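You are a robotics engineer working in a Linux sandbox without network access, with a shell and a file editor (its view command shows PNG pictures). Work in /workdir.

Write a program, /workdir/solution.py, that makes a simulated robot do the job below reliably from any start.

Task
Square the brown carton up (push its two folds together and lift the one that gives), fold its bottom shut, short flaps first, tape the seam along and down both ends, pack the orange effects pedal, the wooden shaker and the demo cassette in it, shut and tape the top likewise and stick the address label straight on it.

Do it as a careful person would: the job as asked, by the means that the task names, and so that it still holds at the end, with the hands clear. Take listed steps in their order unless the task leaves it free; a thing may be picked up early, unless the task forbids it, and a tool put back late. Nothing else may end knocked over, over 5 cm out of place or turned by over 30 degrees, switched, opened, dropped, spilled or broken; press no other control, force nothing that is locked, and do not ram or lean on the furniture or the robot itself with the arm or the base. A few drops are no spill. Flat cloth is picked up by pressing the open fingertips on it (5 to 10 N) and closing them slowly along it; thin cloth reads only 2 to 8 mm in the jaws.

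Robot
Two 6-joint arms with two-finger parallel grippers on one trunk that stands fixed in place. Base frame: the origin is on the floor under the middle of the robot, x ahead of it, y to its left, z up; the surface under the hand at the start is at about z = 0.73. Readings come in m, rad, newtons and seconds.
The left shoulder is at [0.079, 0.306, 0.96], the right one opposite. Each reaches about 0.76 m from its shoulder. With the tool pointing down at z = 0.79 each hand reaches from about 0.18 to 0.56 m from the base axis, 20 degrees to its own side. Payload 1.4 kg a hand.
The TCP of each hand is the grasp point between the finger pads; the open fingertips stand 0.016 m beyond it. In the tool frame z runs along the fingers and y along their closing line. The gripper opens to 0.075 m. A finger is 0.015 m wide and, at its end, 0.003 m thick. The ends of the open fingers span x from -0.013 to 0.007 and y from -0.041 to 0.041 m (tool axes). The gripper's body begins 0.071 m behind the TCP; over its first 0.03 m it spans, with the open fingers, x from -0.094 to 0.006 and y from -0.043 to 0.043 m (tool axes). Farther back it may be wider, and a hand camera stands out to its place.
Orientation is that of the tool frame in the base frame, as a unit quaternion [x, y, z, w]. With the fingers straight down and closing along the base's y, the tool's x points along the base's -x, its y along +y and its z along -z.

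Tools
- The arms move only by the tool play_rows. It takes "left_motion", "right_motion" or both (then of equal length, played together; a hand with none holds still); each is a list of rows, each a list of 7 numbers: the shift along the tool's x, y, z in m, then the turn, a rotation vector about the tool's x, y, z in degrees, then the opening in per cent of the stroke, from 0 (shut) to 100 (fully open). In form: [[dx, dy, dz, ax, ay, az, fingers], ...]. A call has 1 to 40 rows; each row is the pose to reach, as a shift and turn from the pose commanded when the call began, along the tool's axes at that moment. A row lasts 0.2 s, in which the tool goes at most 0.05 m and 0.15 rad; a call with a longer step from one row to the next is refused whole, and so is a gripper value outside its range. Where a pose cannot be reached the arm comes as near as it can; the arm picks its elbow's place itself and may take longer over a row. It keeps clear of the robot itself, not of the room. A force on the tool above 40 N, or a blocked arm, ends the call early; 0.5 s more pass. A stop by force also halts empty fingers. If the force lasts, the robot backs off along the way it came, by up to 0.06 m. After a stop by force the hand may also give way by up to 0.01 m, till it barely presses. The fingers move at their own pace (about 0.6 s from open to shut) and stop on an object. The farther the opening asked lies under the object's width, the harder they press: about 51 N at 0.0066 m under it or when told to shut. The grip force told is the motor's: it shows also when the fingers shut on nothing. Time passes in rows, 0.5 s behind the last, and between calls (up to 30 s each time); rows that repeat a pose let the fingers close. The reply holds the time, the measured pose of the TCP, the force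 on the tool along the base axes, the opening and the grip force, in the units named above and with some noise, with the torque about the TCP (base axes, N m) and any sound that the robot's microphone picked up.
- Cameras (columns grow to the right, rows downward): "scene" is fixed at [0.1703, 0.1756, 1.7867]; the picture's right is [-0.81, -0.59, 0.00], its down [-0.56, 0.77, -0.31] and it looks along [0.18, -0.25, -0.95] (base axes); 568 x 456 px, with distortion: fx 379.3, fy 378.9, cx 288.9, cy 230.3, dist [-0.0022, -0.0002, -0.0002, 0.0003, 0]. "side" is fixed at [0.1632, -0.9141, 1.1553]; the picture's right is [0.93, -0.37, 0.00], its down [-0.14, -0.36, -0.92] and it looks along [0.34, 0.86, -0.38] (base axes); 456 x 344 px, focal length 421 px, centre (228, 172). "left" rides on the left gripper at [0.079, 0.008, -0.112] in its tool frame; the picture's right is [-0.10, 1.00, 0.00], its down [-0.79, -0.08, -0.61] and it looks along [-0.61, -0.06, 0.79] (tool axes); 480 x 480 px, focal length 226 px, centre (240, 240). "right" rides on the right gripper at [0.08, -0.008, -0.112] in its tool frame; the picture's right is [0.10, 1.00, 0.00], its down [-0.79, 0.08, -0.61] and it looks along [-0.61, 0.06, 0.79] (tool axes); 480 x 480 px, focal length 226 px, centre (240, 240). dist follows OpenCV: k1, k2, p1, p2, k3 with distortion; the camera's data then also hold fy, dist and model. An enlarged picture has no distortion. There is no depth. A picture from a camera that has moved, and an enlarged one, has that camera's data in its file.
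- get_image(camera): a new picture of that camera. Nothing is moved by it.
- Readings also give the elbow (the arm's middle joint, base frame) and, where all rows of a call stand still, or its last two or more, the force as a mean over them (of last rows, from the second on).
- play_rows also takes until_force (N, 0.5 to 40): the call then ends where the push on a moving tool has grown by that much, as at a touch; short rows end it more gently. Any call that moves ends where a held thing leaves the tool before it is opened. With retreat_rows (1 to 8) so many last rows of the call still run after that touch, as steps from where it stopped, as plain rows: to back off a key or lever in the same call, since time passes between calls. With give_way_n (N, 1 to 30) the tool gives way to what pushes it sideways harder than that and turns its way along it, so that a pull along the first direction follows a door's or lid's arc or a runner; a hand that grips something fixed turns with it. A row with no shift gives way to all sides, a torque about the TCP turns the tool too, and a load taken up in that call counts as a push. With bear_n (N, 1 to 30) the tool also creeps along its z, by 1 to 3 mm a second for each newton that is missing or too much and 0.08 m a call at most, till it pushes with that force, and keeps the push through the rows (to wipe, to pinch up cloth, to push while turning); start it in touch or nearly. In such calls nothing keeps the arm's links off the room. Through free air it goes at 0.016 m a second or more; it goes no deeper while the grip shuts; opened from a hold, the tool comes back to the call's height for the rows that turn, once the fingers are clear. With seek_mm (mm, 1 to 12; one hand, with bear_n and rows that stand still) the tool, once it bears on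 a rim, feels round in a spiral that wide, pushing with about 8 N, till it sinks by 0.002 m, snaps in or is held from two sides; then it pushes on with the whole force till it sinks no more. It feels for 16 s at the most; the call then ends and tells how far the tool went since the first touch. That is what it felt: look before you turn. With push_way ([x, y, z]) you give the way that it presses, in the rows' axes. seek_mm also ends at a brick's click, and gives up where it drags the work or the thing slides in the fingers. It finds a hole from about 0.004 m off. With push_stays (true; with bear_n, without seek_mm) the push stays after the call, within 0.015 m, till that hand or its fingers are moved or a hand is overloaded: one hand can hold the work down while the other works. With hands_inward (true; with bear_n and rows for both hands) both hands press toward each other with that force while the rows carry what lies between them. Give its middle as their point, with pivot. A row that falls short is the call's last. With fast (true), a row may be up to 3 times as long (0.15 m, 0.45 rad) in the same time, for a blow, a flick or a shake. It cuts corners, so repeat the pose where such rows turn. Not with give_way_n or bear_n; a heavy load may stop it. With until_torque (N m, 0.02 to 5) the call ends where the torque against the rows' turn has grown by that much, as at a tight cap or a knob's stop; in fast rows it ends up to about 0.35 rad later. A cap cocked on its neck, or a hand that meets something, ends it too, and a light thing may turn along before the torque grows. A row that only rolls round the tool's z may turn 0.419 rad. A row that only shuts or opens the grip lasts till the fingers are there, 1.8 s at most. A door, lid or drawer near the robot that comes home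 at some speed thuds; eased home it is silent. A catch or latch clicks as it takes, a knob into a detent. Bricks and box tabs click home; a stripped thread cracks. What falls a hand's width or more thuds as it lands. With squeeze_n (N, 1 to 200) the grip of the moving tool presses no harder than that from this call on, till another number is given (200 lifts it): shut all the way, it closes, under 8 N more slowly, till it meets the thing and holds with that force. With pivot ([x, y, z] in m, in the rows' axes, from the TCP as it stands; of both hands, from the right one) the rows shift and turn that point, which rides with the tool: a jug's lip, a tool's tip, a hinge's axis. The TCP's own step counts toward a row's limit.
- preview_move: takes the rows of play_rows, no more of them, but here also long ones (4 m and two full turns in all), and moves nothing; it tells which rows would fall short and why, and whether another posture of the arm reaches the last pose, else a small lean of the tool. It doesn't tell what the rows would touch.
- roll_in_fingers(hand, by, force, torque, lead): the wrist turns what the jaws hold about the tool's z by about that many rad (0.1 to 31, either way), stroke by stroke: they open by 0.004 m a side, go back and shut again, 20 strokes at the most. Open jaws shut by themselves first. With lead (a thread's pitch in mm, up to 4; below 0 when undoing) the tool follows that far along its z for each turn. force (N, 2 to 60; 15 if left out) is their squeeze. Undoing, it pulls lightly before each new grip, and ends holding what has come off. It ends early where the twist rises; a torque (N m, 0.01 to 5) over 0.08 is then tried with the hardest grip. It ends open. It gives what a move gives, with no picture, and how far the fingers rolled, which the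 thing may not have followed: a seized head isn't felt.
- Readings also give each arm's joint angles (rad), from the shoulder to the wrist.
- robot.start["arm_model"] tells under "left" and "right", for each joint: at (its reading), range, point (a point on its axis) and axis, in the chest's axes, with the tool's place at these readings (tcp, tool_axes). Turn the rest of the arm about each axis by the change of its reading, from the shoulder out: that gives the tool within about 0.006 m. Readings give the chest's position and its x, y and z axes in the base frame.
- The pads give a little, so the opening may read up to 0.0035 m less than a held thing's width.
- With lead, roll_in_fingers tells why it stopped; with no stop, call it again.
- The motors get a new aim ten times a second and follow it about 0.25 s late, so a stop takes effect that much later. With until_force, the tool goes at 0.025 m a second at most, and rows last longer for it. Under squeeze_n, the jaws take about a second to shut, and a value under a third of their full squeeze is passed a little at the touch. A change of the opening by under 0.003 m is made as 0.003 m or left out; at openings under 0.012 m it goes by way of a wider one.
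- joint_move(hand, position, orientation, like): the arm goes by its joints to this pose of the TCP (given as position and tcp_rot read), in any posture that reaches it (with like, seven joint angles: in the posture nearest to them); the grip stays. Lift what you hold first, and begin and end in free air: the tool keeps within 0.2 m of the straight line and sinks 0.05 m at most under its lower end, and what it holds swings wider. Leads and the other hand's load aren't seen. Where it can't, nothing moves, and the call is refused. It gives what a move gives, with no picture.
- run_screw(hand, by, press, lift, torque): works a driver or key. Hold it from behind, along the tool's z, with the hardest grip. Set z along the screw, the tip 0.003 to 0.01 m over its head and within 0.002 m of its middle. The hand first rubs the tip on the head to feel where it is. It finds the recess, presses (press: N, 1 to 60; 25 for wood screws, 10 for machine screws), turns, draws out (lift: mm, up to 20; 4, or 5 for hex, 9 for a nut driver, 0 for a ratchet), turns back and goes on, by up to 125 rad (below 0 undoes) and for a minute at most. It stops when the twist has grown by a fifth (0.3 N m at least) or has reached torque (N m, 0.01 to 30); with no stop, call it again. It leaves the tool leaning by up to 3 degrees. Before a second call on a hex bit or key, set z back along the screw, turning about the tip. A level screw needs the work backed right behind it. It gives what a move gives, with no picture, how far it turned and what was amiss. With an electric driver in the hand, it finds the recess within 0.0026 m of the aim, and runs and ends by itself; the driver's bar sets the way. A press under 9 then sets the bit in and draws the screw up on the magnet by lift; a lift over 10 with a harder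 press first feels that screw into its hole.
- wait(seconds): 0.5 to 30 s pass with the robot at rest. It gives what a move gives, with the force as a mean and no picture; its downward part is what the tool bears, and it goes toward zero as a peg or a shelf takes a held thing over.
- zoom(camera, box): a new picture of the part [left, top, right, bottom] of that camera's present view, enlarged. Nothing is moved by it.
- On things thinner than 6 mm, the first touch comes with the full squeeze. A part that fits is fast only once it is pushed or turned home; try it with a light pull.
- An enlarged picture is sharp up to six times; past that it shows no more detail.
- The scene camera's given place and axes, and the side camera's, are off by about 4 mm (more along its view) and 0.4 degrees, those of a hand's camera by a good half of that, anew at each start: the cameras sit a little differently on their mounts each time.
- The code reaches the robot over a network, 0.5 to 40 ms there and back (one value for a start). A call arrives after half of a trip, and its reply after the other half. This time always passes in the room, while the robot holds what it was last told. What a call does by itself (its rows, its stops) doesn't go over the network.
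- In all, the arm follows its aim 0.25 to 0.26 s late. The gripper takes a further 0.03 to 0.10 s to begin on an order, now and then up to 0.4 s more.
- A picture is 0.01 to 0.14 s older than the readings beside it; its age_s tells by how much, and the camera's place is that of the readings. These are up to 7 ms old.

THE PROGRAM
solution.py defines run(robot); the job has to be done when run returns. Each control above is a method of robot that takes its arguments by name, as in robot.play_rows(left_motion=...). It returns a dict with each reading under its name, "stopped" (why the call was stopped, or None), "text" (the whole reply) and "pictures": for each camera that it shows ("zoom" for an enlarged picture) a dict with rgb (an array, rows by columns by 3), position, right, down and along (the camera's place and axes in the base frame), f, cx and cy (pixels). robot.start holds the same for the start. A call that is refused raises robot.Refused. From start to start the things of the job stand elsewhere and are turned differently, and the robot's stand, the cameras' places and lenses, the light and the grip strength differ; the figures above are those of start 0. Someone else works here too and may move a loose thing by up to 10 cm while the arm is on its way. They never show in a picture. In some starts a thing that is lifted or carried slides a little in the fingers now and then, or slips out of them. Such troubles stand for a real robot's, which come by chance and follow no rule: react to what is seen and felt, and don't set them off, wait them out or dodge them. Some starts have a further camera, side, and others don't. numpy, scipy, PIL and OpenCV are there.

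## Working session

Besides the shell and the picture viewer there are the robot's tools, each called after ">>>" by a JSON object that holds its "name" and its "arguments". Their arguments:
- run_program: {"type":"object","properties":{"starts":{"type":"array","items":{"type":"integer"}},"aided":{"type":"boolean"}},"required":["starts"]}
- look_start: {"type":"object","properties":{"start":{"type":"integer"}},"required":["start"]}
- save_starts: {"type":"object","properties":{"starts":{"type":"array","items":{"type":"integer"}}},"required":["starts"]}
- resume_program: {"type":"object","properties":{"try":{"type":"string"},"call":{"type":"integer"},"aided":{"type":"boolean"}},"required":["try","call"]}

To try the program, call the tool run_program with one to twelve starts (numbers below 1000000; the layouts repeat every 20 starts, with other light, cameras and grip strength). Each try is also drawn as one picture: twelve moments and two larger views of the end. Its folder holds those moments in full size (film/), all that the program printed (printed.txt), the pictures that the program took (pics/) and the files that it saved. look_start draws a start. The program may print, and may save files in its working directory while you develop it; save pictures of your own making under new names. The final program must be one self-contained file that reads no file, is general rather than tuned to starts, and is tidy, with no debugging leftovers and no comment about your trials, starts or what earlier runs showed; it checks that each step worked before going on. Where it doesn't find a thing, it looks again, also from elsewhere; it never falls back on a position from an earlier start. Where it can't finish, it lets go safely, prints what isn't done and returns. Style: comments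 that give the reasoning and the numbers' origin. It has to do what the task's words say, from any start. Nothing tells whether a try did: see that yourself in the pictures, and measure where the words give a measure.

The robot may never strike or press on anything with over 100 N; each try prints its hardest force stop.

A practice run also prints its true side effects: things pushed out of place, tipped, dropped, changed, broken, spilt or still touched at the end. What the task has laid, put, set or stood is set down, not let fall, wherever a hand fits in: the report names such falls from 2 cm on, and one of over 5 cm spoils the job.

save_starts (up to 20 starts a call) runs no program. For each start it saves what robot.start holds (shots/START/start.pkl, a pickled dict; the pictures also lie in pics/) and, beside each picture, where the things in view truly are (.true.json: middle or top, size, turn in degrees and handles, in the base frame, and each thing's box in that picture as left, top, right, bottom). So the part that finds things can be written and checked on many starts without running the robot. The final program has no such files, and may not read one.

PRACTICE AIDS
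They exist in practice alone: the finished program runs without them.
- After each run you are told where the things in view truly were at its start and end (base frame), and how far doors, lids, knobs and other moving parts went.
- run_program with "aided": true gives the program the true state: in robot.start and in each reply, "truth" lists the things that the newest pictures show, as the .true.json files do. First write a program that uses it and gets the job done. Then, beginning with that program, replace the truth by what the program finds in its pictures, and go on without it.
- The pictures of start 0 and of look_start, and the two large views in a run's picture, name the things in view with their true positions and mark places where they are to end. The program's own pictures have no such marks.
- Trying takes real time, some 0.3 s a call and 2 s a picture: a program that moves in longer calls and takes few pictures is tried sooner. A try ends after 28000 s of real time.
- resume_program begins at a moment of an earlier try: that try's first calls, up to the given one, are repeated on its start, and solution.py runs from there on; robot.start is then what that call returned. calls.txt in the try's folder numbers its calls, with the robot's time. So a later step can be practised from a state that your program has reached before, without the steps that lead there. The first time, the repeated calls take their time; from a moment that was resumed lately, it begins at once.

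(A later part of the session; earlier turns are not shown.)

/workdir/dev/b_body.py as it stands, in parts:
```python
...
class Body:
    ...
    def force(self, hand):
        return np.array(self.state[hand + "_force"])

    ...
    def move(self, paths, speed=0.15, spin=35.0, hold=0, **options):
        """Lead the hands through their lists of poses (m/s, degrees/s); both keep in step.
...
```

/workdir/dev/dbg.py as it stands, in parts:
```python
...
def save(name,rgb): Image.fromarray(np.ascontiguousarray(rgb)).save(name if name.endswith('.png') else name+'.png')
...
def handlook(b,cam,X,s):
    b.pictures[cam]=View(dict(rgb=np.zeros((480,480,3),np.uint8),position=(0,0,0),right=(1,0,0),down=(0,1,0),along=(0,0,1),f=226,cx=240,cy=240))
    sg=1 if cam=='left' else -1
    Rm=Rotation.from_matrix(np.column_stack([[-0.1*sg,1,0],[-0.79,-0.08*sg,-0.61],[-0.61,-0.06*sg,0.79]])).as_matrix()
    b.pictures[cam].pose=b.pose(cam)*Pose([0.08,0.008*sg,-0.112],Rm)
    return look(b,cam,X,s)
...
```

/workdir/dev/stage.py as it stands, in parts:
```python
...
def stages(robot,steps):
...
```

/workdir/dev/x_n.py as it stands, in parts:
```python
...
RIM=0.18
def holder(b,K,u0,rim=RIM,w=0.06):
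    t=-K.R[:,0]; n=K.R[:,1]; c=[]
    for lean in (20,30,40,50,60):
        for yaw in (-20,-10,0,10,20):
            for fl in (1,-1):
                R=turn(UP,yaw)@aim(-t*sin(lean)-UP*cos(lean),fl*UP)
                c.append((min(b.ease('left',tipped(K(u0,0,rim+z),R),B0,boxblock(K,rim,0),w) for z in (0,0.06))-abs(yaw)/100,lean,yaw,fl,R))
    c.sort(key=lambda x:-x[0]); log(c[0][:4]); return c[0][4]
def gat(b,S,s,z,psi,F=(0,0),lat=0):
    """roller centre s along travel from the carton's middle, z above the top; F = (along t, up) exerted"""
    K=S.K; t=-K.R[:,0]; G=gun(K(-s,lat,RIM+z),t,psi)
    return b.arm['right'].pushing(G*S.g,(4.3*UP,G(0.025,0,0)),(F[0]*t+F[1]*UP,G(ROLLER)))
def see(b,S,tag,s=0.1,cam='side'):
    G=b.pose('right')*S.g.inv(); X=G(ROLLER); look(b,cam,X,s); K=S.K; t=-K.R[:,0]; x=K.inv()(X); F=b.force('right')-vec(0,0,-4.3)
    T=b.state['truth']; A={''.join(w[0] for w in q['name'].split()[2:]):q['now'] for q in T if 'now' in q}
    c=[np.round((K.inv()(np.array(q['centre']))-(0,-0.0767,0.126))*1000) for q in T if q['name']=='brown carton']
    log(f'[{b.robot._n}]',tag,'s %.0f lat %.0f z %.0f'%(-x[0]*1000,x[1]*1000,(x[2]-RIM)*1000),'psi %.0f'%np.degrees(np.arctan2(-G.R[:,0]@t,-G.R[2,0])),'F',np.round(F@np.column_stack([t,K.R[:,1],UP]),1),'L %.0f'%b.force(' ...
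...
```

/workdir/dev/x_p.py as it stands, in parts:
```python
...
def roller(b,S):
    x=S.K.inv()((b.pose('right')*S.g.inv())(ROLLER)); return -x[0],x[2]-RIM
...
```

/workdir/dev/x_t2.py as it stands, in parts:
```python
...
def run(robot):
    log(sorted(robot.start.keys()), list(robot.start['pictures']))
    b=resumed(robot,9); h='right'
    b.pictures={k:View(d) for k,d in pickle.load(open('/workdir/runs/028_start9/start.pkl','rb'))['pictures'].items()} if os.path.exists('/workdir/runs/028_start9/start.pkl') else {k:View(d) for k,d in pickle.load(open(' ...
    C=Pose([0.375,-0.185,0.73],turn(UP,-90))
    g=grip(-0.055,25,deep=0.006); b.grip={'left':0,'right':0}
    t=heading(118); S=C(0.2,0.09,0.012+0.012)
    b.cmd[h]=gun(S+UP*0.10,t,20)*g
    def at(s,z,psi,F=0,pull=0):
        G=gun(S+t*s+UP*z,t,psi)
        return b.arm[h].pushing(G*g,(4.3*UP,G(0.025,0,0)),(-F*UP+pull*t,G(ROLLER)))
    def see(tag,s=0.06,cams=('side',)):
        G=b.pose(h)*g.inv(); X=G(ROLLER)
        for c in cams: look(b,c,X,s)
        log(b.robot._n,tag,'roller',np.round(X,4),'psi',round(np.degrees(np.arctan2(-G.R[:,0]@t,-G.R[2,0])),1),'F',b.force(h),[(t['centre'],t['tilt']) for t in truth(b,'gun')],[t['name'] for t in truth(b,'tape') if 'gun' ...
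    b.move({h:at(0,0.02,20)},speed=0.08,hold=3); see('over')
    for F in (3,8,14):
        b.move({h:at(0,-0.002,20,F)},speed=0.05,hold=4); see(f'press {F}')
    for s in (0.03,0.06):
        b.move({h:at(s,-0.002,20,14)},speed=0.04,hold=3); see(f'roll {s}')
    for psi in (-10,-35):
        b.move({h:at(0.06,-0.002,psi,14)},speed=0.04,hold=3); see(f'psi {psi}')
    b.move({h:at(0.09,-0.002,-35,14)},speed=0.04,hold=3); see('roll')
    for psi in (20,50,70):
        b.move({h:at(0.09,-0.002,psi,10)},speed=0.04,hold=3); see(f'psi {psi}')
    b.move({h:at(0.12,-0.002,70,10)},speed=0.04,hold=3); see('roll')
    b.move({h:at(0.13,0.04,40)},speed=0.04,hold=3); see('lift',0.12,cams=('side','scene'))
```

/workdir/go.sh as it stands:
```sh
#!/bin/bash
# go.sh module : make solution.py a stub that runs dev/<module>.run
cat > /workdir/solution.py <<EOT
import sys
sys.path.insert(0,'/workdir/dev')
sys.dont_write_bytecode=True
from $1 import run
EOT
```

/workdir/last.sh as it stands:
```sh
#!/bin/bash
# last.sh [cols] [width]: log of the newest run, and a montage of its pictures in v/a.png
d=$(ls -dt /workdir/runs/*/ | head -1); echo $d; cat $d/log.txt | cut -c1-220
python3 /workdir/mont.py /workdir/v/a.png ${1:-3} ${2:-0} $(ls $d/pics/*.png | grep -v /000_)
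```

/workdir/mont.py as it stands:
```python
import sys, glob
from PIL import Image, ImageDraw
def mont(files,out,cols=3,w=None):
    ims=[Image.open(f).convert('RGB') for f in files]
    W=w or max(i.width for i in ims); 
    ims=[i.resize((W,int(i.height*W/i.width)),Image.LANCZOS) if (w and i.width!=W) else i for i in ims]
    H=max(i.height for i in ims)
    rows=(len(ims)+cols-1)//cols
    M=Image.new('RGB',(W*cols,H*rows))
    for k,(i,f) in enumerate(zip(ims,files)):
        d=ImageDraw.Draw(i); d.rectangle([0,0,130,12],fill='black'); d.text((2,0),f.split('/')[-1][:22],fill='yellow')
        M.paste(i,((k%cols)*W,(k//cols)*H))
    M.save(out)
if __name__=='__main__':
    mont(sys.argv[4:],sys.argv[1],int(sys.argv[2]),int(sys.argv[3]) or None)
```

```bash
cd /workdir; for f in x_m x_n x_p; do echo "#### $f"; cat dev/$f.py; done; cat solution.py
```

```text
#### x_m
from x_l import *
from gunlib import *
G0=Pose([0.424,-0.571,0.759],turn(UP,10)); B0=blocks_of(9)
GUNBALLS=np.array([(0.036+0.027*cos(a),0.009+0.027*sin(a),0,0.034) for a in range(0,360,45)]+[(x,-0.017,0,0.018) for x in np.arange(-0.14,-0.02,0.02)]+[(x,y,z,0.014) for x,y in ((0.1415,-0.05),(0.12,-0.03),(0.1,-0.03)) for z in (-0.016,0,0.016)])
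def boxblock(K,rim,extra=0.05): return [Block('tube',Pose(K(0,0,(rim+extra)/2),K.R),(0.216,0.156,rim+extra))]
def spin(b,S):
    K=frame(b); rim=0.178; goal=-65; now=bearing(K.R[:,0]); h='right'
    f=Fold(K,Y,rim,1,0,0); best=max([(min(b.ease(h,(P:=Fold(K,Y,rim,fl,fw,0).outer(49,0.056,49,0.003)).turned(UP,a,K.p),B,[panel(K.turned(UP,a),-Y,rim,50)],0.02) for a in (0,goal-now)),fl,fw) for fl in (1,-1) for fw in (-30,-15,0,15,30)]); log(best)
    P=Fold(K,Y,rim,*best[1:],0).outer(49,0.056,49,0.003)
    b.move({h:[pc(0.022)]}); b.travel(h,P.moved(-0.05*P.R[:,2]),B+boxblock(K,rim)); b.move({h:[P,0]},speed=0.06,hold=3)
    Ps=[P.turned(UP,a,K.p) for a in np.linspace(0,goal-now,4)]
    b.move({h:Ps},speed=0.06,spin=20,hold=2); b.move({h:[30,30,30,Ps[-1].moved(-0.05*Ps[-1].R[:,2])]},speed=0.06)
    b.travel(h,HOME[h],B+boxblock(K.turned(UP,goal-now),rim))
    S.K=frame(b)
def getgun(b,S):
    h='right'; S.g=g=grip(-0.055,15,deep=0.006); P=G0*g; K=S.K
    for a in range(0,40,2):
        Q=P.turned(UP,a)
        if b.arm[h].solve(Q)[1]>0.04: break
    log('turn',a)
    b.move({h:[100]}); b.travel(h,Q.moved(0.07*UP),B+boxblock(K,0.178)); handlook(b,h,G0(0.11,-0.03,0),0.07)
    b.move({h:[Q,0]},speed=0.08,hold=5); st(b,h,'grasp')
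    for z in (0.02,0.05,0.1):
        if b.move({h:Q.moved(z*UP)},speed=0.06,hold=2): raise Failed('lost')
    b.load[h]=placed(GUNBALLS,g.inv()); t=-K.R[:,0]
    b.travel(h,gun(K(0.16,0,0.2),t,0)*g,B0+boxblock(K,0.178),speed=0.12); st(b,h,'there')
    X=(b.pose(h)*g.inv())(ROLLER); look(b,'side',X,0.06); look(b,'side',X+0.08*UP,0.22); log(truth(b,'gun')); b.picture(h)
STEPS=[square,over,stand3,short1,short2,pair,spin,getgun]
def run(robot): stages(robot,STEPS)
#### x_n
from x_m import *
RIM=0.18
def holder(b,K,u0,rim=RIM,w=0.06):
    t=-K.R[:,0]; n=K.R[:,1]; c=[]
    for lean in (20,30,40,50,60):
        for yaw in (-20,-10,0,10,20):
            for fl in (1,-1):
                R=turn(UP,yaw)@aim(-t*sin(lean)-UP*cos(lean),fl*UP)
                c.append((min(b.ease('left',tipped(K(u0,0,rim+z),R),B0,boxblock(K,rim,0),w) for z in (0,0.06))-abs(yaw)/100,lean,yaw,fl,R))
    c.sort(key=lambda x:-x[0]); log(c[0][:4]); return c[0][4]
def gat(b,S,s,z,psi,F=(0,0),lat=0):
    """roller centre s along travel from the carton's middle, z above the top; F = (along t, up) exerted"""
    K=S.K; t=-K.R[:,0]; G=gun(K(-s,lat,RIM+z),t,psi)
    return b.arm['right'].pushing(G*S.g,(4.3*UP,G(0.025,0,0)),(F[0]*t+F[1]*UP,G(ROLLER)))
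def see(b,S,tag,s=0.1,cam='side'):
    G=b.pose('right')*S.g.inv(); X=G(ROLLER); look(b,cam,X,s); K=S.K; t=-K.R[:,0]; x=K.inv()(X); F=b.force('right')-vec(0,0,-4.3)
    T=b.state['truth']; A={''.join(w[0] for w in q['name'].split()[2:]):q['now'] for q in T if 'now' in q}
    c=[np.round((K.inv()(np.array(q['centre']))-(0,-0.0767,0.126))*1000) for q in T if q['name']=='brown carton']
    log(f'[{b.robot._n}]',tag,'s %.0f lat %.0f z %.0f'%(-x[0]*1000,x[1]*1000,(x[2]-RIM)*1000),'psi %.0f'%np.degrees(np.arctan2(-G.R[:,0]@t,-G.R[2,0])),'F',np.round(F@np.column_stack([t,K.R[:,1],UP]),1),'L %.0f'%b.force('left')[2],A.get('fbf'),A.get('bbf'),*c,[q for q in T if 'tape' in q['name'] and 'gun' not in q['name']] or '')
def hold(b,S):
    assert b.width('right')>0.015
    K=S.K; h='left'; S.Rh=R=holder(b,K,-0.03); P=lambda z: tipped(K(-0.03,0,RIM+z),R)
    b.move({'right':gat(b,S,-0.16,0.0,-10)})
    b.move({h:[pc(0.06)]}); b.travel(h,P(0.08),B0+boxblock(K,RIM))
    b.move({h:[P(0.045),push(b,h,P(0.02),-9*UP),push(b,h,P(0),-16*UP)]},speed=0.06,hold=2); see(b,S,'held',0.2)
def wall(b,S):
    go=lambda *a,**k: b.move({'right':gat(b,S,*a,**k)},speed=0.04,spin=15,hold=2)
    go(-0.14,-0.05,-10); see(b,S,'near')
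    for F in (2,6,9): go(-0.12,-0.05,-10,(F,0)); see(b,S,f'press {F}',0.07)
    for z in (-0.03,-0.012): go(-0.12,z,-10,(7,1)); see(b,S,f'up',0.07)
    for a in (30,60,90): go(-0.108-0.012*cos(a),0.012*sin(a),-10+a/6,(7*cos(a)+1,-7*sin(a))); see(b,S,f'round {a}',0.07)
    for s in (-0.08,-0.05): go(s,0.012,5,(1,-7)); see(b,S,'top')
    look(b,'scene',S.K(0,0,RIM),0.18)
STEPS=STEPS+[hold,wall]
def run(robot): stages(robot,STEPS)
#### x_p
from x_n import *
def roller(b,S):
    x=S.K.inv()((b.pose('right')*S.g.inv())(ROLLER)); return -x[0],x[2]-RIM
def top(b,S):
    go=lambda *a,hold=1,**k: b.move({'right':gat(b,S,*a,**k)},speed=0.04,spin=15,hold=hold)
    go(-0.14,-0.055,-10); go(-0.12,-0.055,-10,(2,0),hold=2); go(-0.116,-0.055,-10,(4,0),hold=2); see(b,S,'press',0.07); sw=roller(b,S)[0]
    z=-0.012; go(sw,z,-10,(4,0))
    while roller(b,S)[0]<sw+0.008 and z<0.03:
        z+=0.004; go(sw,z,-10,(3.5,0)); log(z,np.round(roller(b,S),4),b.force('right'))
    see(b,S,'over',0.07); s,zt=roller(b,S); S.zt=zt; S.sw=sw
    for s in np.linspace(s+0.005,-0.01,3): go(s,zt-0.002,-5,(1,-6)); see(b,S,'top')
def h2plan(b,S):
    K=S.K; t=-K.R[:,0]; c=[]
    far=B+[b.other('left',gun(K(-s,0,RIM+z),t,psi)*S.g) for s,z,psi in ((-0.01,0.012,-5),(0.05,0.012,25),(0.11,0.012,55),(0.12,-0.055,58),(0.13,-0.055,20))]
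    for s in (0.0,0.03,0.06,0.09):
        Ps,sc=b.options('left',tipped(K(-s,0.06,RIM),GRID),far,boxblock(K,RIM,0),0); i=sc.argmax(); c.append((sc[i],s,Ps[i]))
    c.sort(key=lambda x:-x[0]); log([np.round(x[:2],2) for x in c]); describe(b,'left',[c[0][2]]); return c[0][2]
def swap(b,S):
    K=S.K; h='left'; P=h2plan(b,S)
    Q=tipped(K(-0.03,0,RIM),S.Rh); b.move({h:[Q,Q.moved(0.04*UP-0.02*K.R[:,0])]},speed=0.06); see(b,S,'released',0.16)
    b.move({h:[0]}); b.travel(h,P.moved(0.03*UP),B+boxblock(K,RIM,0)); b.move({h:[P,push(b,h,P,-14*UP)]},speed=0.06,hold=1); see(b,S,'H2',0.2)
def end(b,S):
    go=lambda *a,hold=1,**k: b.move({'right':gat(b,S,*a,**k)},speed=0.04,spin=15,hold=hold)
    zt=roller(b,S)[1]; se=S.sw+0.012+0.2167
    for s,psi in ((0.04,20),(0.07,45),(se-0.012,58)): go(s,zt,psi,(1,-5)); see(b,S,'top')
    zt=roller(b,S)[1]
    while roller(b,S)[1]>zt-0.008 and s<se+0.04:
        s+=0.006; go(s,zt,58,(1,-5)); log(round(s,3),np.round(roller(b,S),4),b.force('right'))
    s,z=roller(b,S); look(b,'scene',S.K(-0.1,0,RIM),0.1)
    go(s,zt-0.024,58,(-2,0)); see(b,S,'wall',0.1,'scene'); s,z=roller(b,S)
    for z in (-0.03,-0.055): go(s,z,58,(-4,-1)); see(b,S,'wall',0.1,'scene')
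    S.se=s
STEPS=STEPS[:-1]+[top,swap,end]
def run(robot): stages(robot,STEPS)
if __name__=='__main__':
    import glob; b,S,*_=pickle.load(open(sorted(glob.glob('/workdir/ck/223*'))[0],'rb')); import x_f; log=x_f.log=print; h2plan(b,S)
import sys
sys.path.insert(0,'/workdir/dev')
sys.dont_write_bytecode=True
from x_p import run
```

>>> {"name": "resume_program", "arguments": {"try": "048_start9", "call": 188, "aided": true}}

```text
start 9: the program ran to its end; ended at 281 s after 46 calls; force stops 0; side effects: pk carton back bottom is still touched; pk gun is still touched; picture: runs/049_start9/film.png
truly, at the start (base frame, m): brown carton middle [0.375, -0.185, 0.732], turned -90.0 degrees; orange effects pedal middle [0.564, -0.095, 0.749], turned -102.0 degrees; brown carton inside top [0.33, -0.185, 0.808], turned -90.0 degrees; wooden shaker middle [0.364, 0.108, 0.748], turned -13.0 degrees; demo cassette middle [0.565, -0.26, 0.765], turned -88.0 degrees; address label middle [0.5, 0.055, 0.805], turned -90.0 degrees; woofer middle [0.315, 0.365, 0.759], turned -90.0 degrees; brass thumb nut middle [0.295, 0.463, 0.737], turned -90.0 degrees; brass thumb nut middle [0.35, 0.463, 0.737], turned -90.0 degrees; woofer ring middle [0.315, 0.245, 0.735], turned -90.0 degrees; plywood frame middle [0.49, 0.385, 0.742], turned 0.0 degrees; brown carton left bottom flap middle [0.29, -0.155, 0.738], turned to 0.0 degrees (shut 90.0, open 0.0); brown carton front bottom flap middle [0.286, -0.185, 0.732], turned to 0.0 degrees (shut 90.0, open 0.0); brown carton left wall middle [0.375, -0.155, 0.738], turned to 2.0 degrees (shut 90.0, open 0.0); brown carton back bottom flap middle [0.286, -0.335, 0.741], turned to 0.0 degrees (shut 90.0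, open 0.0); brown carton back wall middle [0.375, -0.335, 0.741], turned to 178.0 degrees (shut 90.0, open 0.0)
truly, at the end (base frame, m): brown carton middle [0.246, -0.059, 0.856], turned -81.0 degrees; orange effects pedal middle [0.565, -0.095, 0.749], turned -102.0 degrees; brown carton inside top [0.322, -0.048, 0.901], turned -81.0 degrees; wooden shaker middle [0.369, 0.116, 0.748], turned -7.0 degrees; demo cassette middle [0.565, -0.26, 0.765], turned -88.0 degrees; address label middle [0.5, 0.055, 0.805], turned -90.0 degrees; brown carton back bottom flap middle [0.361, -0.048, 0.907], turned to 90.3 degrees (shut 90.0, open 0.0); brown carton back wall middle [0.399, -0.042, 0.856], turned to 92.6 degrees (shut 90.0, open 0.0); red tape gun middle [0.298, -0.03, 1.002], turned -68.0 degrees; brown carton right bottom flap middle [0.335, -0.118, 0.903], turned to 90.0 degrees (shut 90.0, open 0.0); brown carton left bottom flap middle [0.311, 0.017, 0.903], turned to 90.3 degrees (shut 90.0, open 0.0); brown carton front bottom flap middle [0.284, -0.053, 0.907], turned to 90.2 degrees (shut 90.0, open 0.0); brown carton right wall middle [0.339, -0.156, 0.856], turned to 87.4 degrees (shut 90.0, open 0.0); brown carton left wall middle [0.306, 0.055, 0.856], turned to 87.4 degrees (shut 90.0, open 0.0); brown carton back top flap middle [0.398, -0.042, 0.768], turned to 0.9 degrees (shut 90.0, open 0.0); brown carton right top flap middle [0.339, -0.156, 0.771], turned to 0.1 degrees (shut 90.0, open 0.0)
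truly, parts that move: brown carton left bottom flap turns from 90 (shut) to 0 (open) degrees: 0 at the start, 0 to 90.4 on the way, 90.3 at the end; brown carton front bottom flap turns from 90 (shut) to 0 (open) degrees: 0 at the start, 0 to 90.3 on the way, 90.2 at the end; brown carton left wall turns from 90 (shut) to 0 (open) degrees: 2 at the start, 2 to 91.4 on the way, 87.4 at the end; brown carton back bottom flap turns from 90 (shut) to 0 (open) degrees: 0 at the start, 0 to 90.3 on the way, 90.3 at the end; brown carton back wall turns from 90 (shut) to 0 (open) degrees: 178 at the start, 88.6 to 178 on the way, 92.6 at the end; brown carton right bottom flap turns from 90 (shut) to 0 (open) degrees: 87.2 at the start, 87.2 to 90 on the way, 90 at the end; brown carton right wall turns from 90 (shut) to 0 (open) degrees: 89.5 at the start, 87.4 to 91.4 on the way, 87.4 at the end; brown carton right top flap turns from 90 (shut) to 0 (open) degrees: 0.1 at the start, 0.1 to 0.1 on the way, 0.1 at the end
```

```bash
cd /workdir; ./last.sh 4 380
```

```text
/workdir/runs/049_start9/
resume /workdir/ck/223.30_1.1425_1.1763.pkl 223.30_1.1425_1.1762
[5] press s -116 lat 2 z -54 psi -10 F [-4.4  0.6  0.8] L 19 90.3 89.6 [-1.  0.  0.] 
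-0.008 [-0.117  -0.0131] [ 1.5 -3.8 -4.9]
-0.004 [-0.1152 -0.0055] [ 1.6 -3.5 -3.3]
0.0 [-0.1081  0.0017] [ 0.9 -3.1 -3.1]
[10] over s -108 lat 1 z 2 psi -11 F [-3.2 -0.4  1.2] L 19 90.3 89.8 [-1.  0.  0.] 
[12] top s -118 lat -11 z -22 psi -4 F [-2.5 -0.1  1.4] L 18 90.3 89.8 [-1.  0.  0.] 
[14] top s -115 lat -12 z -25 psi 2 F [-6.7  0.6  0.5] L 19 90.3 89.8 [-1.  0.  0.] 
[16] top s -108 lat -14 z -21 psi 8 F [-10.6   0.9  -0.3] L 19 90.3 89.8 [-2. -1.  0.] 
MARK top call 204 t=241
[array([0.53, 0.09]), array([0.3 , 0.06]), array([0.16, 0.03]), array([-0.07,  0.  ])]
    left z [-0.26 -0.83 -0.5 ] cam [-0.96  0.14  0.26] q [0.5  0.81 1.33 0.68 0.56 0.68] m 0.52
[19] released s -6 lat -31 z -31 psi -6 F [-0.6  0.3  1.2] L 1 90.0 89.7 [-122.   -0.    0.] 
[23] H2 s -6 lat -32 z -32 psi -6 F [-1.2 -0.2  1. ] L 16 89.9 89.7 [-122.   -1.    0.] 
MARK swap call 211 t=254
[26] top s -11 lat -42 z -55 psi 27 F [-5.5 -0.8  1.3] L 16 89.9 89.7 [-132.    1.    0.] 
[28] top s -5 lat -42 z -17 psi 57 F [-8.6 -1.3  4.9] L 16 89.8 90.1 [-138.    2.    0.] 
[30] top s 28 lat -42 z 1 psi 72 F [-9.7 -3.7  4.6] L 16 89.8 90.3 [-158.   12.    0.] 
0.106 [0.0981 0.0077] [ 1.  -0.8  1.9]
0.112 [0.1073 0.008 ] [ 1.5 -1.5  2.4]
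0.118 [0.1142 0.0084] [ 0.3 -1.2  1.3]
0.124 [0.1198 0.0084] [-0.2 -2.   1.3]
0.13 [0.1251 0.0088] [-0.4 -1.3  2.8]
0.136 [0.1315 0.0086] [-1.1 -1.4  2.3]
0.142 [0.1361 0.0085] [ 0.6 -0.7  3.5]
0.148 [0.1394 0.009 ] [ 0.4 -3.6  2.4]
0.154 [0.1393 0.0089] [ 1.3 -3.   1.2]
[42] wall s 101 lat -14 z 10 psi 66 F [2.  0.6 3.7] L 16 90.2 90.3 [-158.   12.    0.] 
[44] wall s 47 lat -24 z 9 psi 70 F [ 1.  -0.5  5. ] L 16 90.2 90.3 [-158.   12.    0.] 
[46] wall s 36 lat -29 z 9 psi 75 F [0.4 0.3 8.2] L 16 90.2 90.3 [-158.   12.    0.] 
MARK end call 234 t=281
```

View /workdir/v/a.png

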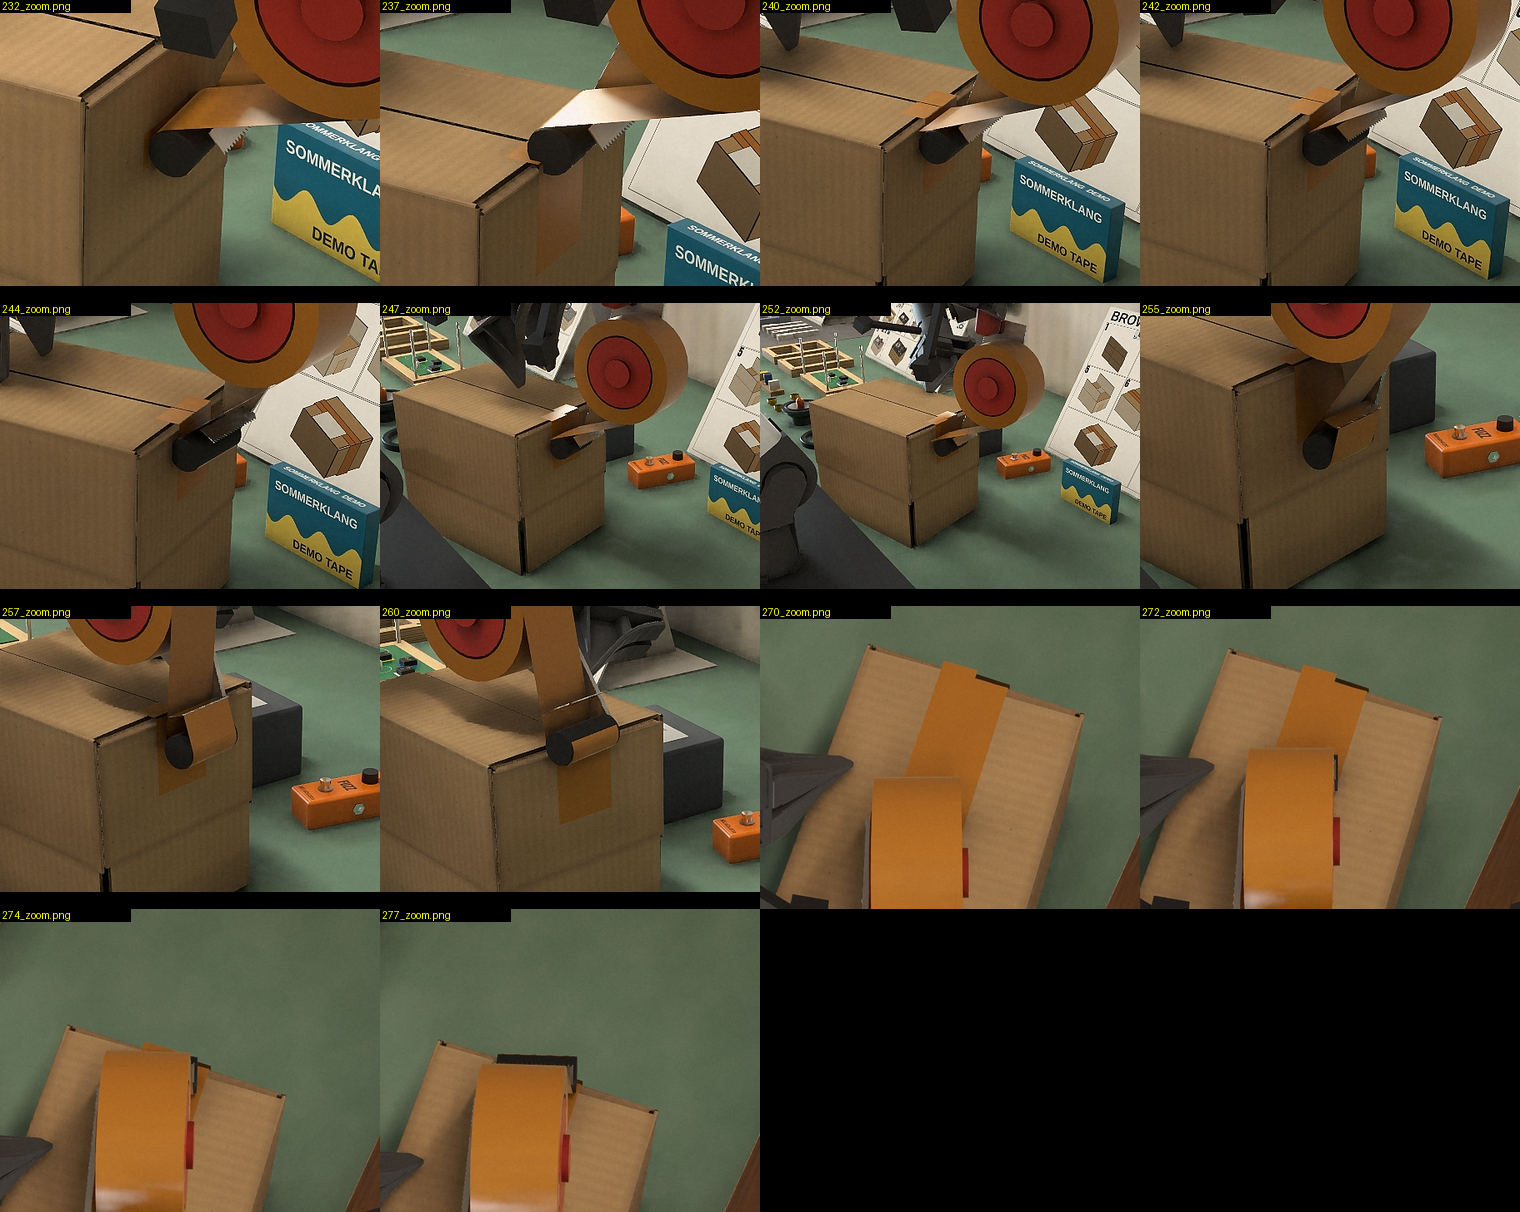

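```bash
cd /workdir
python3 - <<'E'
import re
s=open('dev/x_p.py').read()
s=s.replace("while roller(b,S)[0]<sw+0.008 and z<0.03:","while roller(b,S)[0]<sw+0.022 and z<0.03:")
s=s.replace("z+=0.004; go(sw,z,-10,(3.5,0)); log(z,np.round(roller(b,S),4),b.force('right'))","z+=0.003; go(sw+max(z,0),z,-10,(4,0)); log(round(z,3),np.round(roller(b,S),4))")
s=s.replace("for s in np.linspace(s+0.005,-0.01,3): go(s,zt-0.002,-5,(1,-6)); see(b,S,'top')","for s,F in zip(np.linspace(s+0.01,-0.03,3),(3,5,5)): go(s,zt,-5,(2,-F),hold=2); see(b,S,'top')")
s=s.replace("((-0.01,0.012,-5),","((-0.03,0.012,-5),")
s=s.replace("go(s,zt,psi,(1,-5)); see","go(s,zt,psi,(1.5,-5),hold=2); see").replace("go(s,zt,58,(1,-5)); log(round(s,3),np.round(roller(b,S),4),b.force('right'))","go(s,zt,58,(1.5,-4)); log(round(s,3),np.round(roller(b,S),4))")
open('dev/x_p.py','w').write(s)
E
```

```text
(no output)
```

>>> {"name": "resume_program", "arguments": {"try": "048_start9", "call": 188, "aided": true}}

```text
start 9: the program ran to its end; ended at 275 s after 40 calls; force stops 0; side effects: pk carton back bottom is still touched; pk gun is still touched; picture: runs/050_start9/film.png
truly, at the start (base frame, m): brown carton middle [0.375, -0.185, 0.732], turned -90.0 degrees; orange effects pedal middle [0.564, -0.095, 0.749], turned -102.0 degrees; brown carton inside top [0.33, -0.185, 0.808], turned -90.0 degrees; wooden shaker middle [0.364, 0.108, 0.748], turned -13.0 degrees; demo cassette middle [0.565, -0.26, 0.765], turned -88.0 degrees; address label middle [0.5, 0.055, 0.805], turned -90.0 degrees; woofer middle [0.315, 0.365, 0.759], turned -90.0 degrees; brass thumb nut middle [0.295, 0.463, 0.737], turned -90.0 degrees; brass thumb nut middle [0.35, 0.463, 0.737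], turned -90.0 degrees; woofer ring middle [0.315, 0.245, 0.735], turned -90.0 degrees; plywood frame middle [0.49, 0.385, 0.742], turned 0.0 degrees; brown carton left bottom flap middle [0.29, -0.155, 0.738], turned to 0.0 degrees (shut 90.0, open 0.0); brown carton front bottom flap middle [0.286, -0.185, 0.732], turned to 0.0 degrees (shut 90.0, open 0.0); brown carton left wall middle [0.375, -0.155, 0.738], turned to 2.0 degrees (shut 90.0, open 0.0); brown carton back bottom flap middle [0.286, -0.335, 0.741], turned to 0.0 degrees (shut 90.0, open 0.0); brown carton back wall middle [0.375, -0.335, 0.741], turned to 178.0 degrees (shut 90.0, open 0.0)
truly, at the end (base frame, m): brown carton middle [0.3, -0.206, 0.857], turned -66.0 degrees; orange effects pedal middle [0.565, -0.095, 0.749], turned -102.0 degrees; brown carton inside top [0.371, -0.175, 0.901], turned -66.0 degrees; wooden shaker middle [0.364, 0.108, 0.748], turned -13.0 degrees; demo cassette middle [0.565, -0.26, 0.765], turned -88.0 degrees; address label middle [0.5, 0.055, 0.805], turned -90.0 degrees; brown carton left bottom flap middle [0.342, -0.113, 0.903], turned to 90.4 degrees (shut 90.0, open 0.0); red tape gun middle [0.288, 0.024, 0.971], turned -62.0 degrees; brown carton left wall middle [0.327, -0.078, 0.856], turned to 89.4 degrees (shut 90.0, open 0.0); brown carton back bottom flap middle [0.406, -0.16, 0.907], turned to 89.9 degrees (shut 90.0, open 0.0); brown carton back wall middle [0.441, -0.145, 0.856], turned to 90.6 degrees (shut 90.0, open 0.0); brown carton front bottom flap middle [0.335, -0.191, 0.907], turned to 90.3 degrees (shut 90.0, open 0.0); brown carton left top flap middle [0.327, -0.078, 0.771], turned to 0.4 degrees (shut 90.0, open 0.0); brown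 carton right bottom flap middle [0.399, -0.238, 0.903], turned to 90.0 degrees (shut 90.0, open 0.0); brown carton back top flap middle [0.44, -0.145, 0.768], turned to 2.4 degrees (shut 90.0, open 0.0); brown carton right wall middle [0.415, -0.273, 0.856], turned to 89.4 degrees (shut 90.0, open 0.0)
truly, parts that move: brown carton left bottom flap turns from 90 (shut) to 0 (open) degrees: 0 at the start, 0 to 90.4 on the way, 90.4 at the end; brown carton front bottom flap turns from 90 (shut) to 0 (open) degrees: 0 at the start, 0 to 90.3 on the way, 90.3 at the end; brown carton left wall turns from 90 (shut) to 0 (open) degrees: 2 at the start, 2 to 89.4 on the way, 89.4 at the end; brown carton back bottom flap turns from 90 (shut) to 0 (open) degrees: 0 at the start, 0 to 89.9 on the way, 89.9 at the end; brown carton back wall turns from 90 (shut) to 0 (open) degrees: 178 at the start, 90.6 to 178 on the way, 90.6 at the end; brown carton right bottom flap turns from 90 (shut) to 0 (open) degrees: 90 at the start, 90 to 90.1 on the way, 90 at the end; brown carton left top flap turns from 90 (shut) to 0 (open) degrees: 0.4 at the start, 0.4 to 0.4 on the way, 0.4 at the end; brown carton right wall turns from 90 (shut) to 0 (open) degrees: 89.3 at the start, 89.3 to 89.4 on the way, 89.4 at the end
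```

```bash
cd /workdir; ./last.sh 4 380
```

```text
/workdir/runs/050_start9/
resume /workdir/ck/223.30_1.1425_1.1763.pkl 223.30_1.1425_1.1762
[5] press s -116 lat 2 z -54 psi -10 F [-4.4  0.6  0.8] L 19 90.3 89.6 [-1.  0.  0.] 
-0.009 [-0.1163 -0.0149]
-0.006 [-0.1162 -0.0118]
-0.003 [-0.1157 -0.0086]
-0.0 [-0.1089  0.0001]
0.003 [-0.0646  0.0062]
[12] over s -65 lat -12 z 6 psi -18 F [ 0.1 -0.9 -0.1] L 19 90.3 89.8 [-1.  0.  0.] 
[14] top s -29 lat -6 z 6 psi -9 F [-0.2 -0.4  3.6] L 18 90.3 89.8 [-1.  0.  0.] 
[16] top s -22 lat -5 z 6 psi -8 F [-0.9 -0.2  7. ] L 18 90.3 89.8 [-1.  0.  0.] 
[18] top s -10 lat -6 z 6 psi -8 F [-0.6  0.5  6.1] L 18 90.3 89.8 [-1.  0.  0.] 
MARK top call 206 t=243
[array([0.53, 0.09]), array([0.3 , 0.06]), array([0.16, 0.03]), array([-0.07,  0.  ])]
    left z [-0.26 -0.83 -0.5 ] cam [-0.96  0.14  0.26] q [0.5  0.81 1.33 0.68 0.56 0.68] m 0.52
[21] released s -10 lat -5 z 6 psi -8 F [-0.2  0.7  6.6] L -1 90.3 89.8 [-1.  0.  0.] 
[25] H2 s -9 lat -5 z 6 psi -8 F [-1.2  0.1  6.9] L 16 90.3 89.8 [-1.  0.  0.] 
MARK swap call 213 t=256
[28] top s 53 lat 5 z 8 psi 17 F [-1.2 -0.7  5. ] L 16 90.3 89.9 [-1.  1.  0.] 
[30] top s 71 lat 3 z 8 psi 44 F [-1.5 -1.5  7. ] L 15 90.3 89.9 [-1.  3.  0.] 
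[32] top s 101 lat 1 z 9 psi 57 F [-0.8  0.2  5.2] L 16 90.3 89.9 [-1.  3.  1.] 
0.106 [ 0.1324 -0.0136]
[36] wall s 118 lat -3 z -9 psi 61 F [-0.4 -1.1 -0.6] L 15 90.3 89.9 [-1.  3.  1.] 
[38] wall s 116 lat -1 z -30 psi 59 F [ 4.5 -1.   1.2] L 15 90.3 89.9 [-1.  3.  1.] 
[40] wall s 116 lat -0 z -53 psi 58 F [3.2 0.6 1.4] L 15 90.3 89.9 [-1.  3.  0.] 
MARK end call 228 t=275
```

View /workdir/v/a.png

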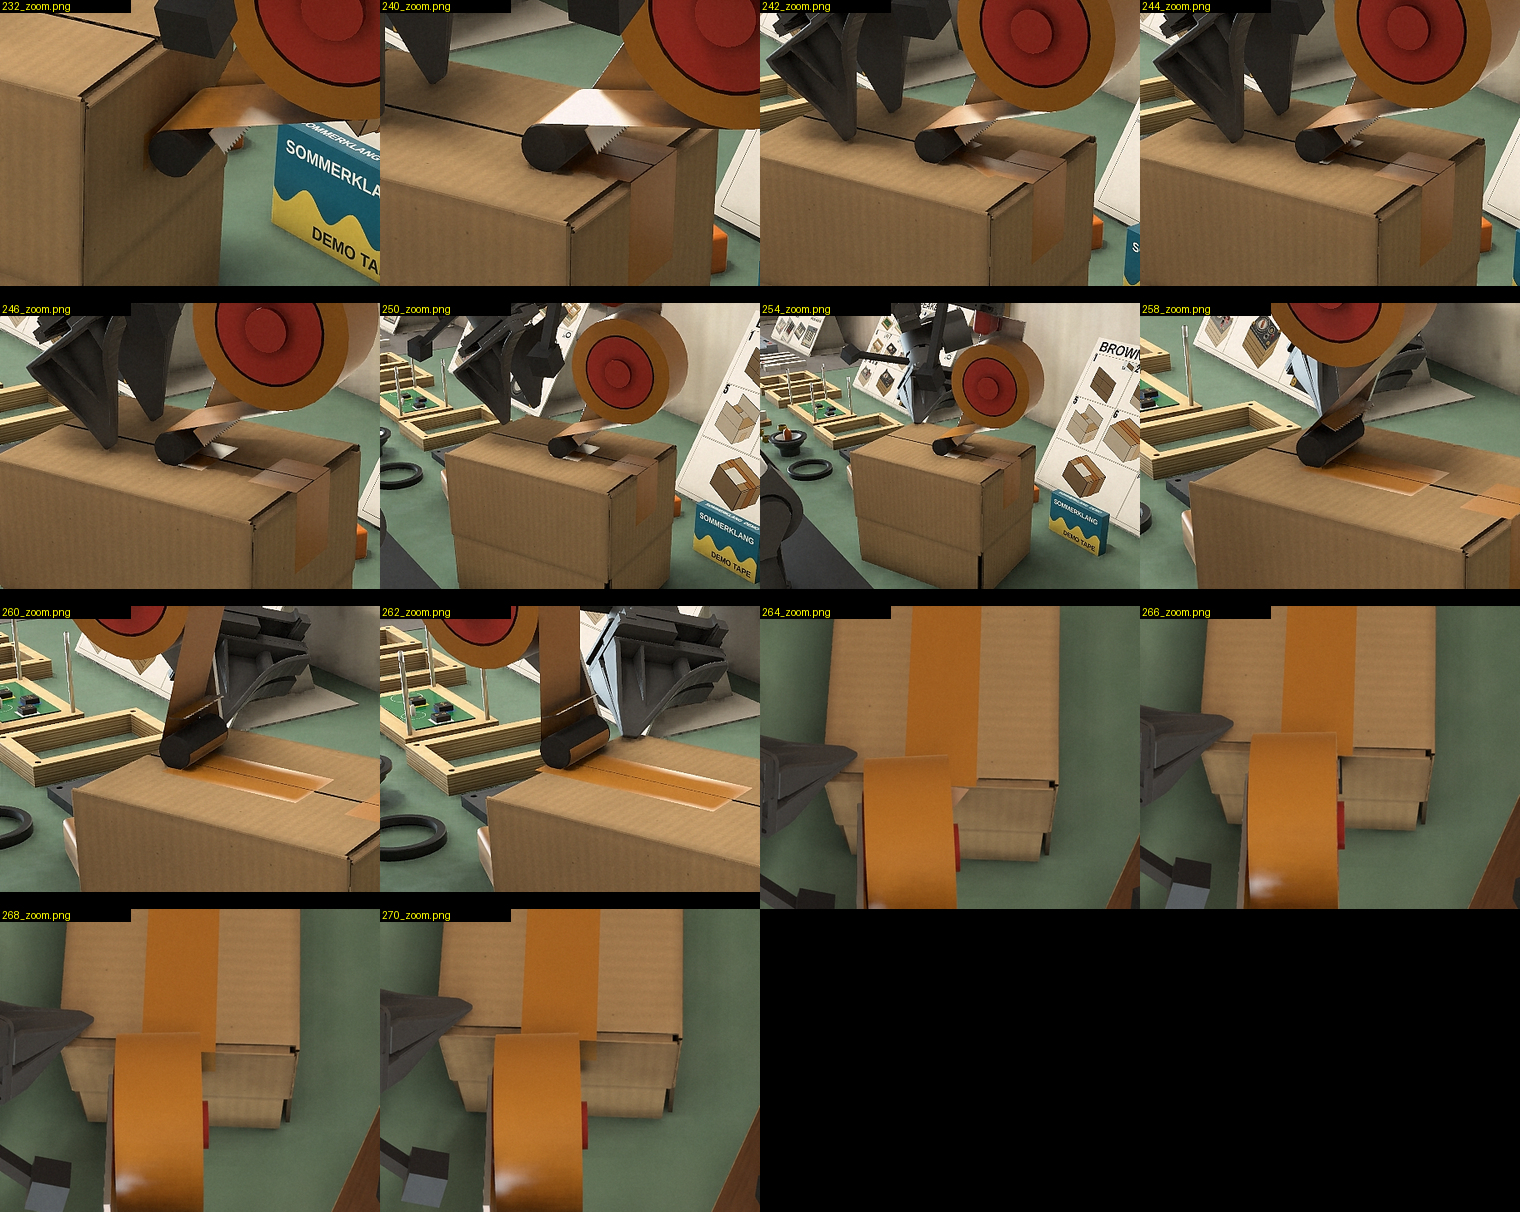

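```bash
cd /workdir; d=runs/050_start9/pics; python3 -c "
from PIL import Image
ims=[Image.open('$d/%d_zoom.png'%k) for k in (240,242,244,246)]
print(ims[0].size)
W,H=ims[0].size
o=Image.new('RGB',(1500,1000))
for i,im in enumerate(ims):
    c=im.crop((int(W*.3),int(H*.33),int(W*.95),int(H*.9))).resize((750,500),Image.LANCZOS); o.paste(c,(750*(i%2),500*(i//2)))
o.save('v/b.png')"
```

```text
(456, 344)
```

View /workdir/v/b.png

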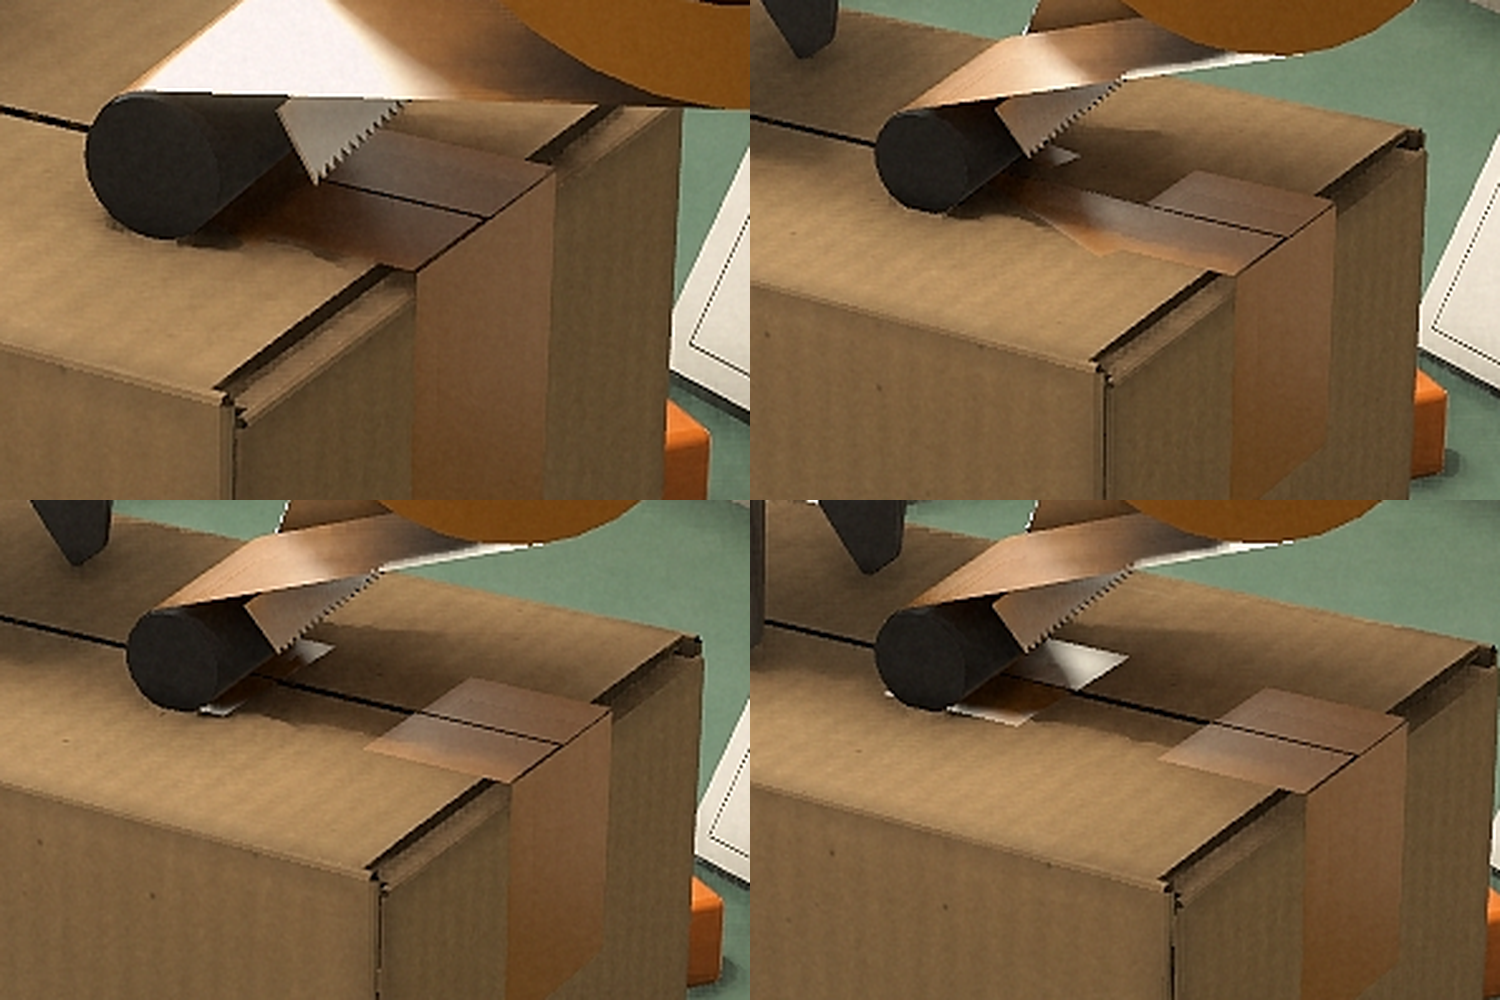

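```bash
cd /workdir
cat > dev/x_q.py <<'E'
from x_p import *
def cut(b,S):
    go=lambda *a,hold=2,**k: b.move({'right':gat(b,S,*a,**k)},speed=0.04,spin=15,hold=hold)
    s,z=roller(b,S); X=S.K(-0.11,0,RIM-0.04)
    for psi in (48,40,33,26):
        go(s,z,psi,(-3,0)); see(b,S,f'psi {psi}',0.1,'scene'); handlook(b,'left',X,0.08)
    for d in (0.02,0.05):
        go(s+d,z+d/2,30); see(b,S,'away',0.1,'scene'); handlook(b,'left',X,0.08)
    go(s+0.08,0.03,30); see(b,S,'away',0.1,'scene')
STEPS=STEPS+[cut]
def run(robot): stages(robot,STEPS)
E
./go.sh x_q
```

```text
(no output)
```

>>> {"name": "resume_program", "arguments": {"try": "050_start9", "call": 228, "aided": true}}

```text
start 9: the program ran to its end; ended at 290 s after 21 calls; force stops 0; side effects: pk carton back bottom is still touched; pk gun is still touched; picture: runs/051_start9/film.png
truly, at the start (base frame, m): brown carton middle [0.375, -0.185, 0.732], turned -90.0 degrees; orange effects pedal middle [0.564, -0.095, 0.749], turned -102.0 degrees; brown carton inside top [0.33, -0.185, 0.808], turned -90.0 degrees; wooden shaker middle [0.364, 0.108, 0.748], turned -13.0 degrees; demo cassette middle [0.565, -0.26, 0.765], turned -88.0 degrees; address label middle [0.5, 0.055, 0.805], turned -90.0 degrees; woofer middle [0.315, 0.365, 0.759], turned -90.0 degrees; brass thumb nut middle [0.295, 0.463, 0.737], turned -90.0 degrees; brass thumb nut middle [0.35, 0.463, 0.737], turned -90.0 degrees; woofer ring middle [0.315, 0.245, 0.735], turned -90.0 degrees; plywood frame middle [0.49, 0.385, 0.742], turned 0.0 degrees; brown carton left bottom flap middle [0.29, -0.155, 0.738], turned to 0.0 degrees (shut 90.0, open 0.0); brown carton front bottom flap middle [0.286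, -0.185, 0.732], turned to 0.0 degrees (shut 90.0, open 0.0); brown carton left wall middle [0.375, -0.155, 0.738], turned to 2.0 degrees (shut 90.0, open 0.0); brown carton back bottom flap middle [0.286, -0.335, 0.741], turned to 0.0 degrees (shut 90.0, open 0.0); brown carton back wall middle [0.375, -0.335, 0.741], turned to 178.0 degrees (shut 90.0, open 0.0)
truly, at the end (base frame, m): brown carton middle [0.317, -0.205, 0.868], turned -64.0 degrees; orange effects pedal middle [0.565, -0.095, 0.749], turned -102.0 degrees; brown carton inside top [0.389, -0.169, 0.906], turned -64.0 degrees; wooden shaker middle [0.364, 0.108, 0.748], turned -13.0 degrees; demo cassette middle [0.565, -0.26, 0.765], turned -88.0 degrees; address label middle [0.5, 0.055, 0.805], turned -90.0 degrees; brown carton left bottom flap middle [0.359, -0.108, 0.908], turned to 90.4 degrees (shut 90.0, open 0.0); red tape gun middle [0.288, -0.016, 1.056], turned -73.0 degrees; brown carton left wall middle [0.339, -0.076, 0.862], turned to 89.4 degrees (shut 90.0, open 0.0); brown carton back bottom flap middle [0.425, -0.153, 0.909], turned to 89.9 degrees (shut 90.0, open 0.0); brown carton back wall middle [0.455, -0.138, 0.856], turned to 90.6 degrees (shut 90.0, open 0.0); brown carton front bottom flap middle [0.355, -0.186, 0.915], turned to 90.2 degrees (shut 90.0, open 0.0); brown carton left top flap middle [0.333, -0.079, 0.777], turned to 0.4 degrees (shut 90.0, open 0.0); brown carton right bottom flap middle [0.42, -0.231, 0.909], turned to 89.9 degrees (shut 90.0, open 0.0); brown carton back top flap middle [0.447, -0.142, 0.767], turned to 3.4 degrees (shut 90.0, open 0.0); label feeder middle [0.526, 0.055, 0.767], turned -90.0 degrees
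truly, parts that move: brown carton left bottom flap turns from 90 (shut) to 0 (open) degrees: 0 at the start, 0 to 90.4 on the way, 90.4 at the end; brown carton front bottom flap turns from 90 (shut) to 0 (open) degrees: 0 at the start, 0 to 90.3 on the way, 90.2 at the end; brown carton left wall turns from 90 (shut) to 0 (open) degrees: 2 at the start, 2 to 89.4 on the way, 89.4 at the end; brown carton back bottom flap turns from 90 (shut) to 0 (open) degrees: 0 at the start, 0 to 89.9 on the way, 89.9 at the end; brown carton back wall turns from 90 (shut) to 0 (open) degrees: 178 at the start, 90.6 to 178 on the way, 90.6 at the end; brown carton right bottom flap turns from 90 (shut) to 0 (open) degrees: 90 at the start, 89.9 to 90.1 on the way, 89.9 at the end; brown carton left top flap turns from 90 (shut) to 0 (open) degrees: 0.4 at the start, 0.4 to 0.4 on the way, 0.4 at the end; brown carton right wall turns from 90 (shut) to 0 (open) degrees: 89.3 at the start, 89.3 to 89.4 on the way, 89.4 at the end
```

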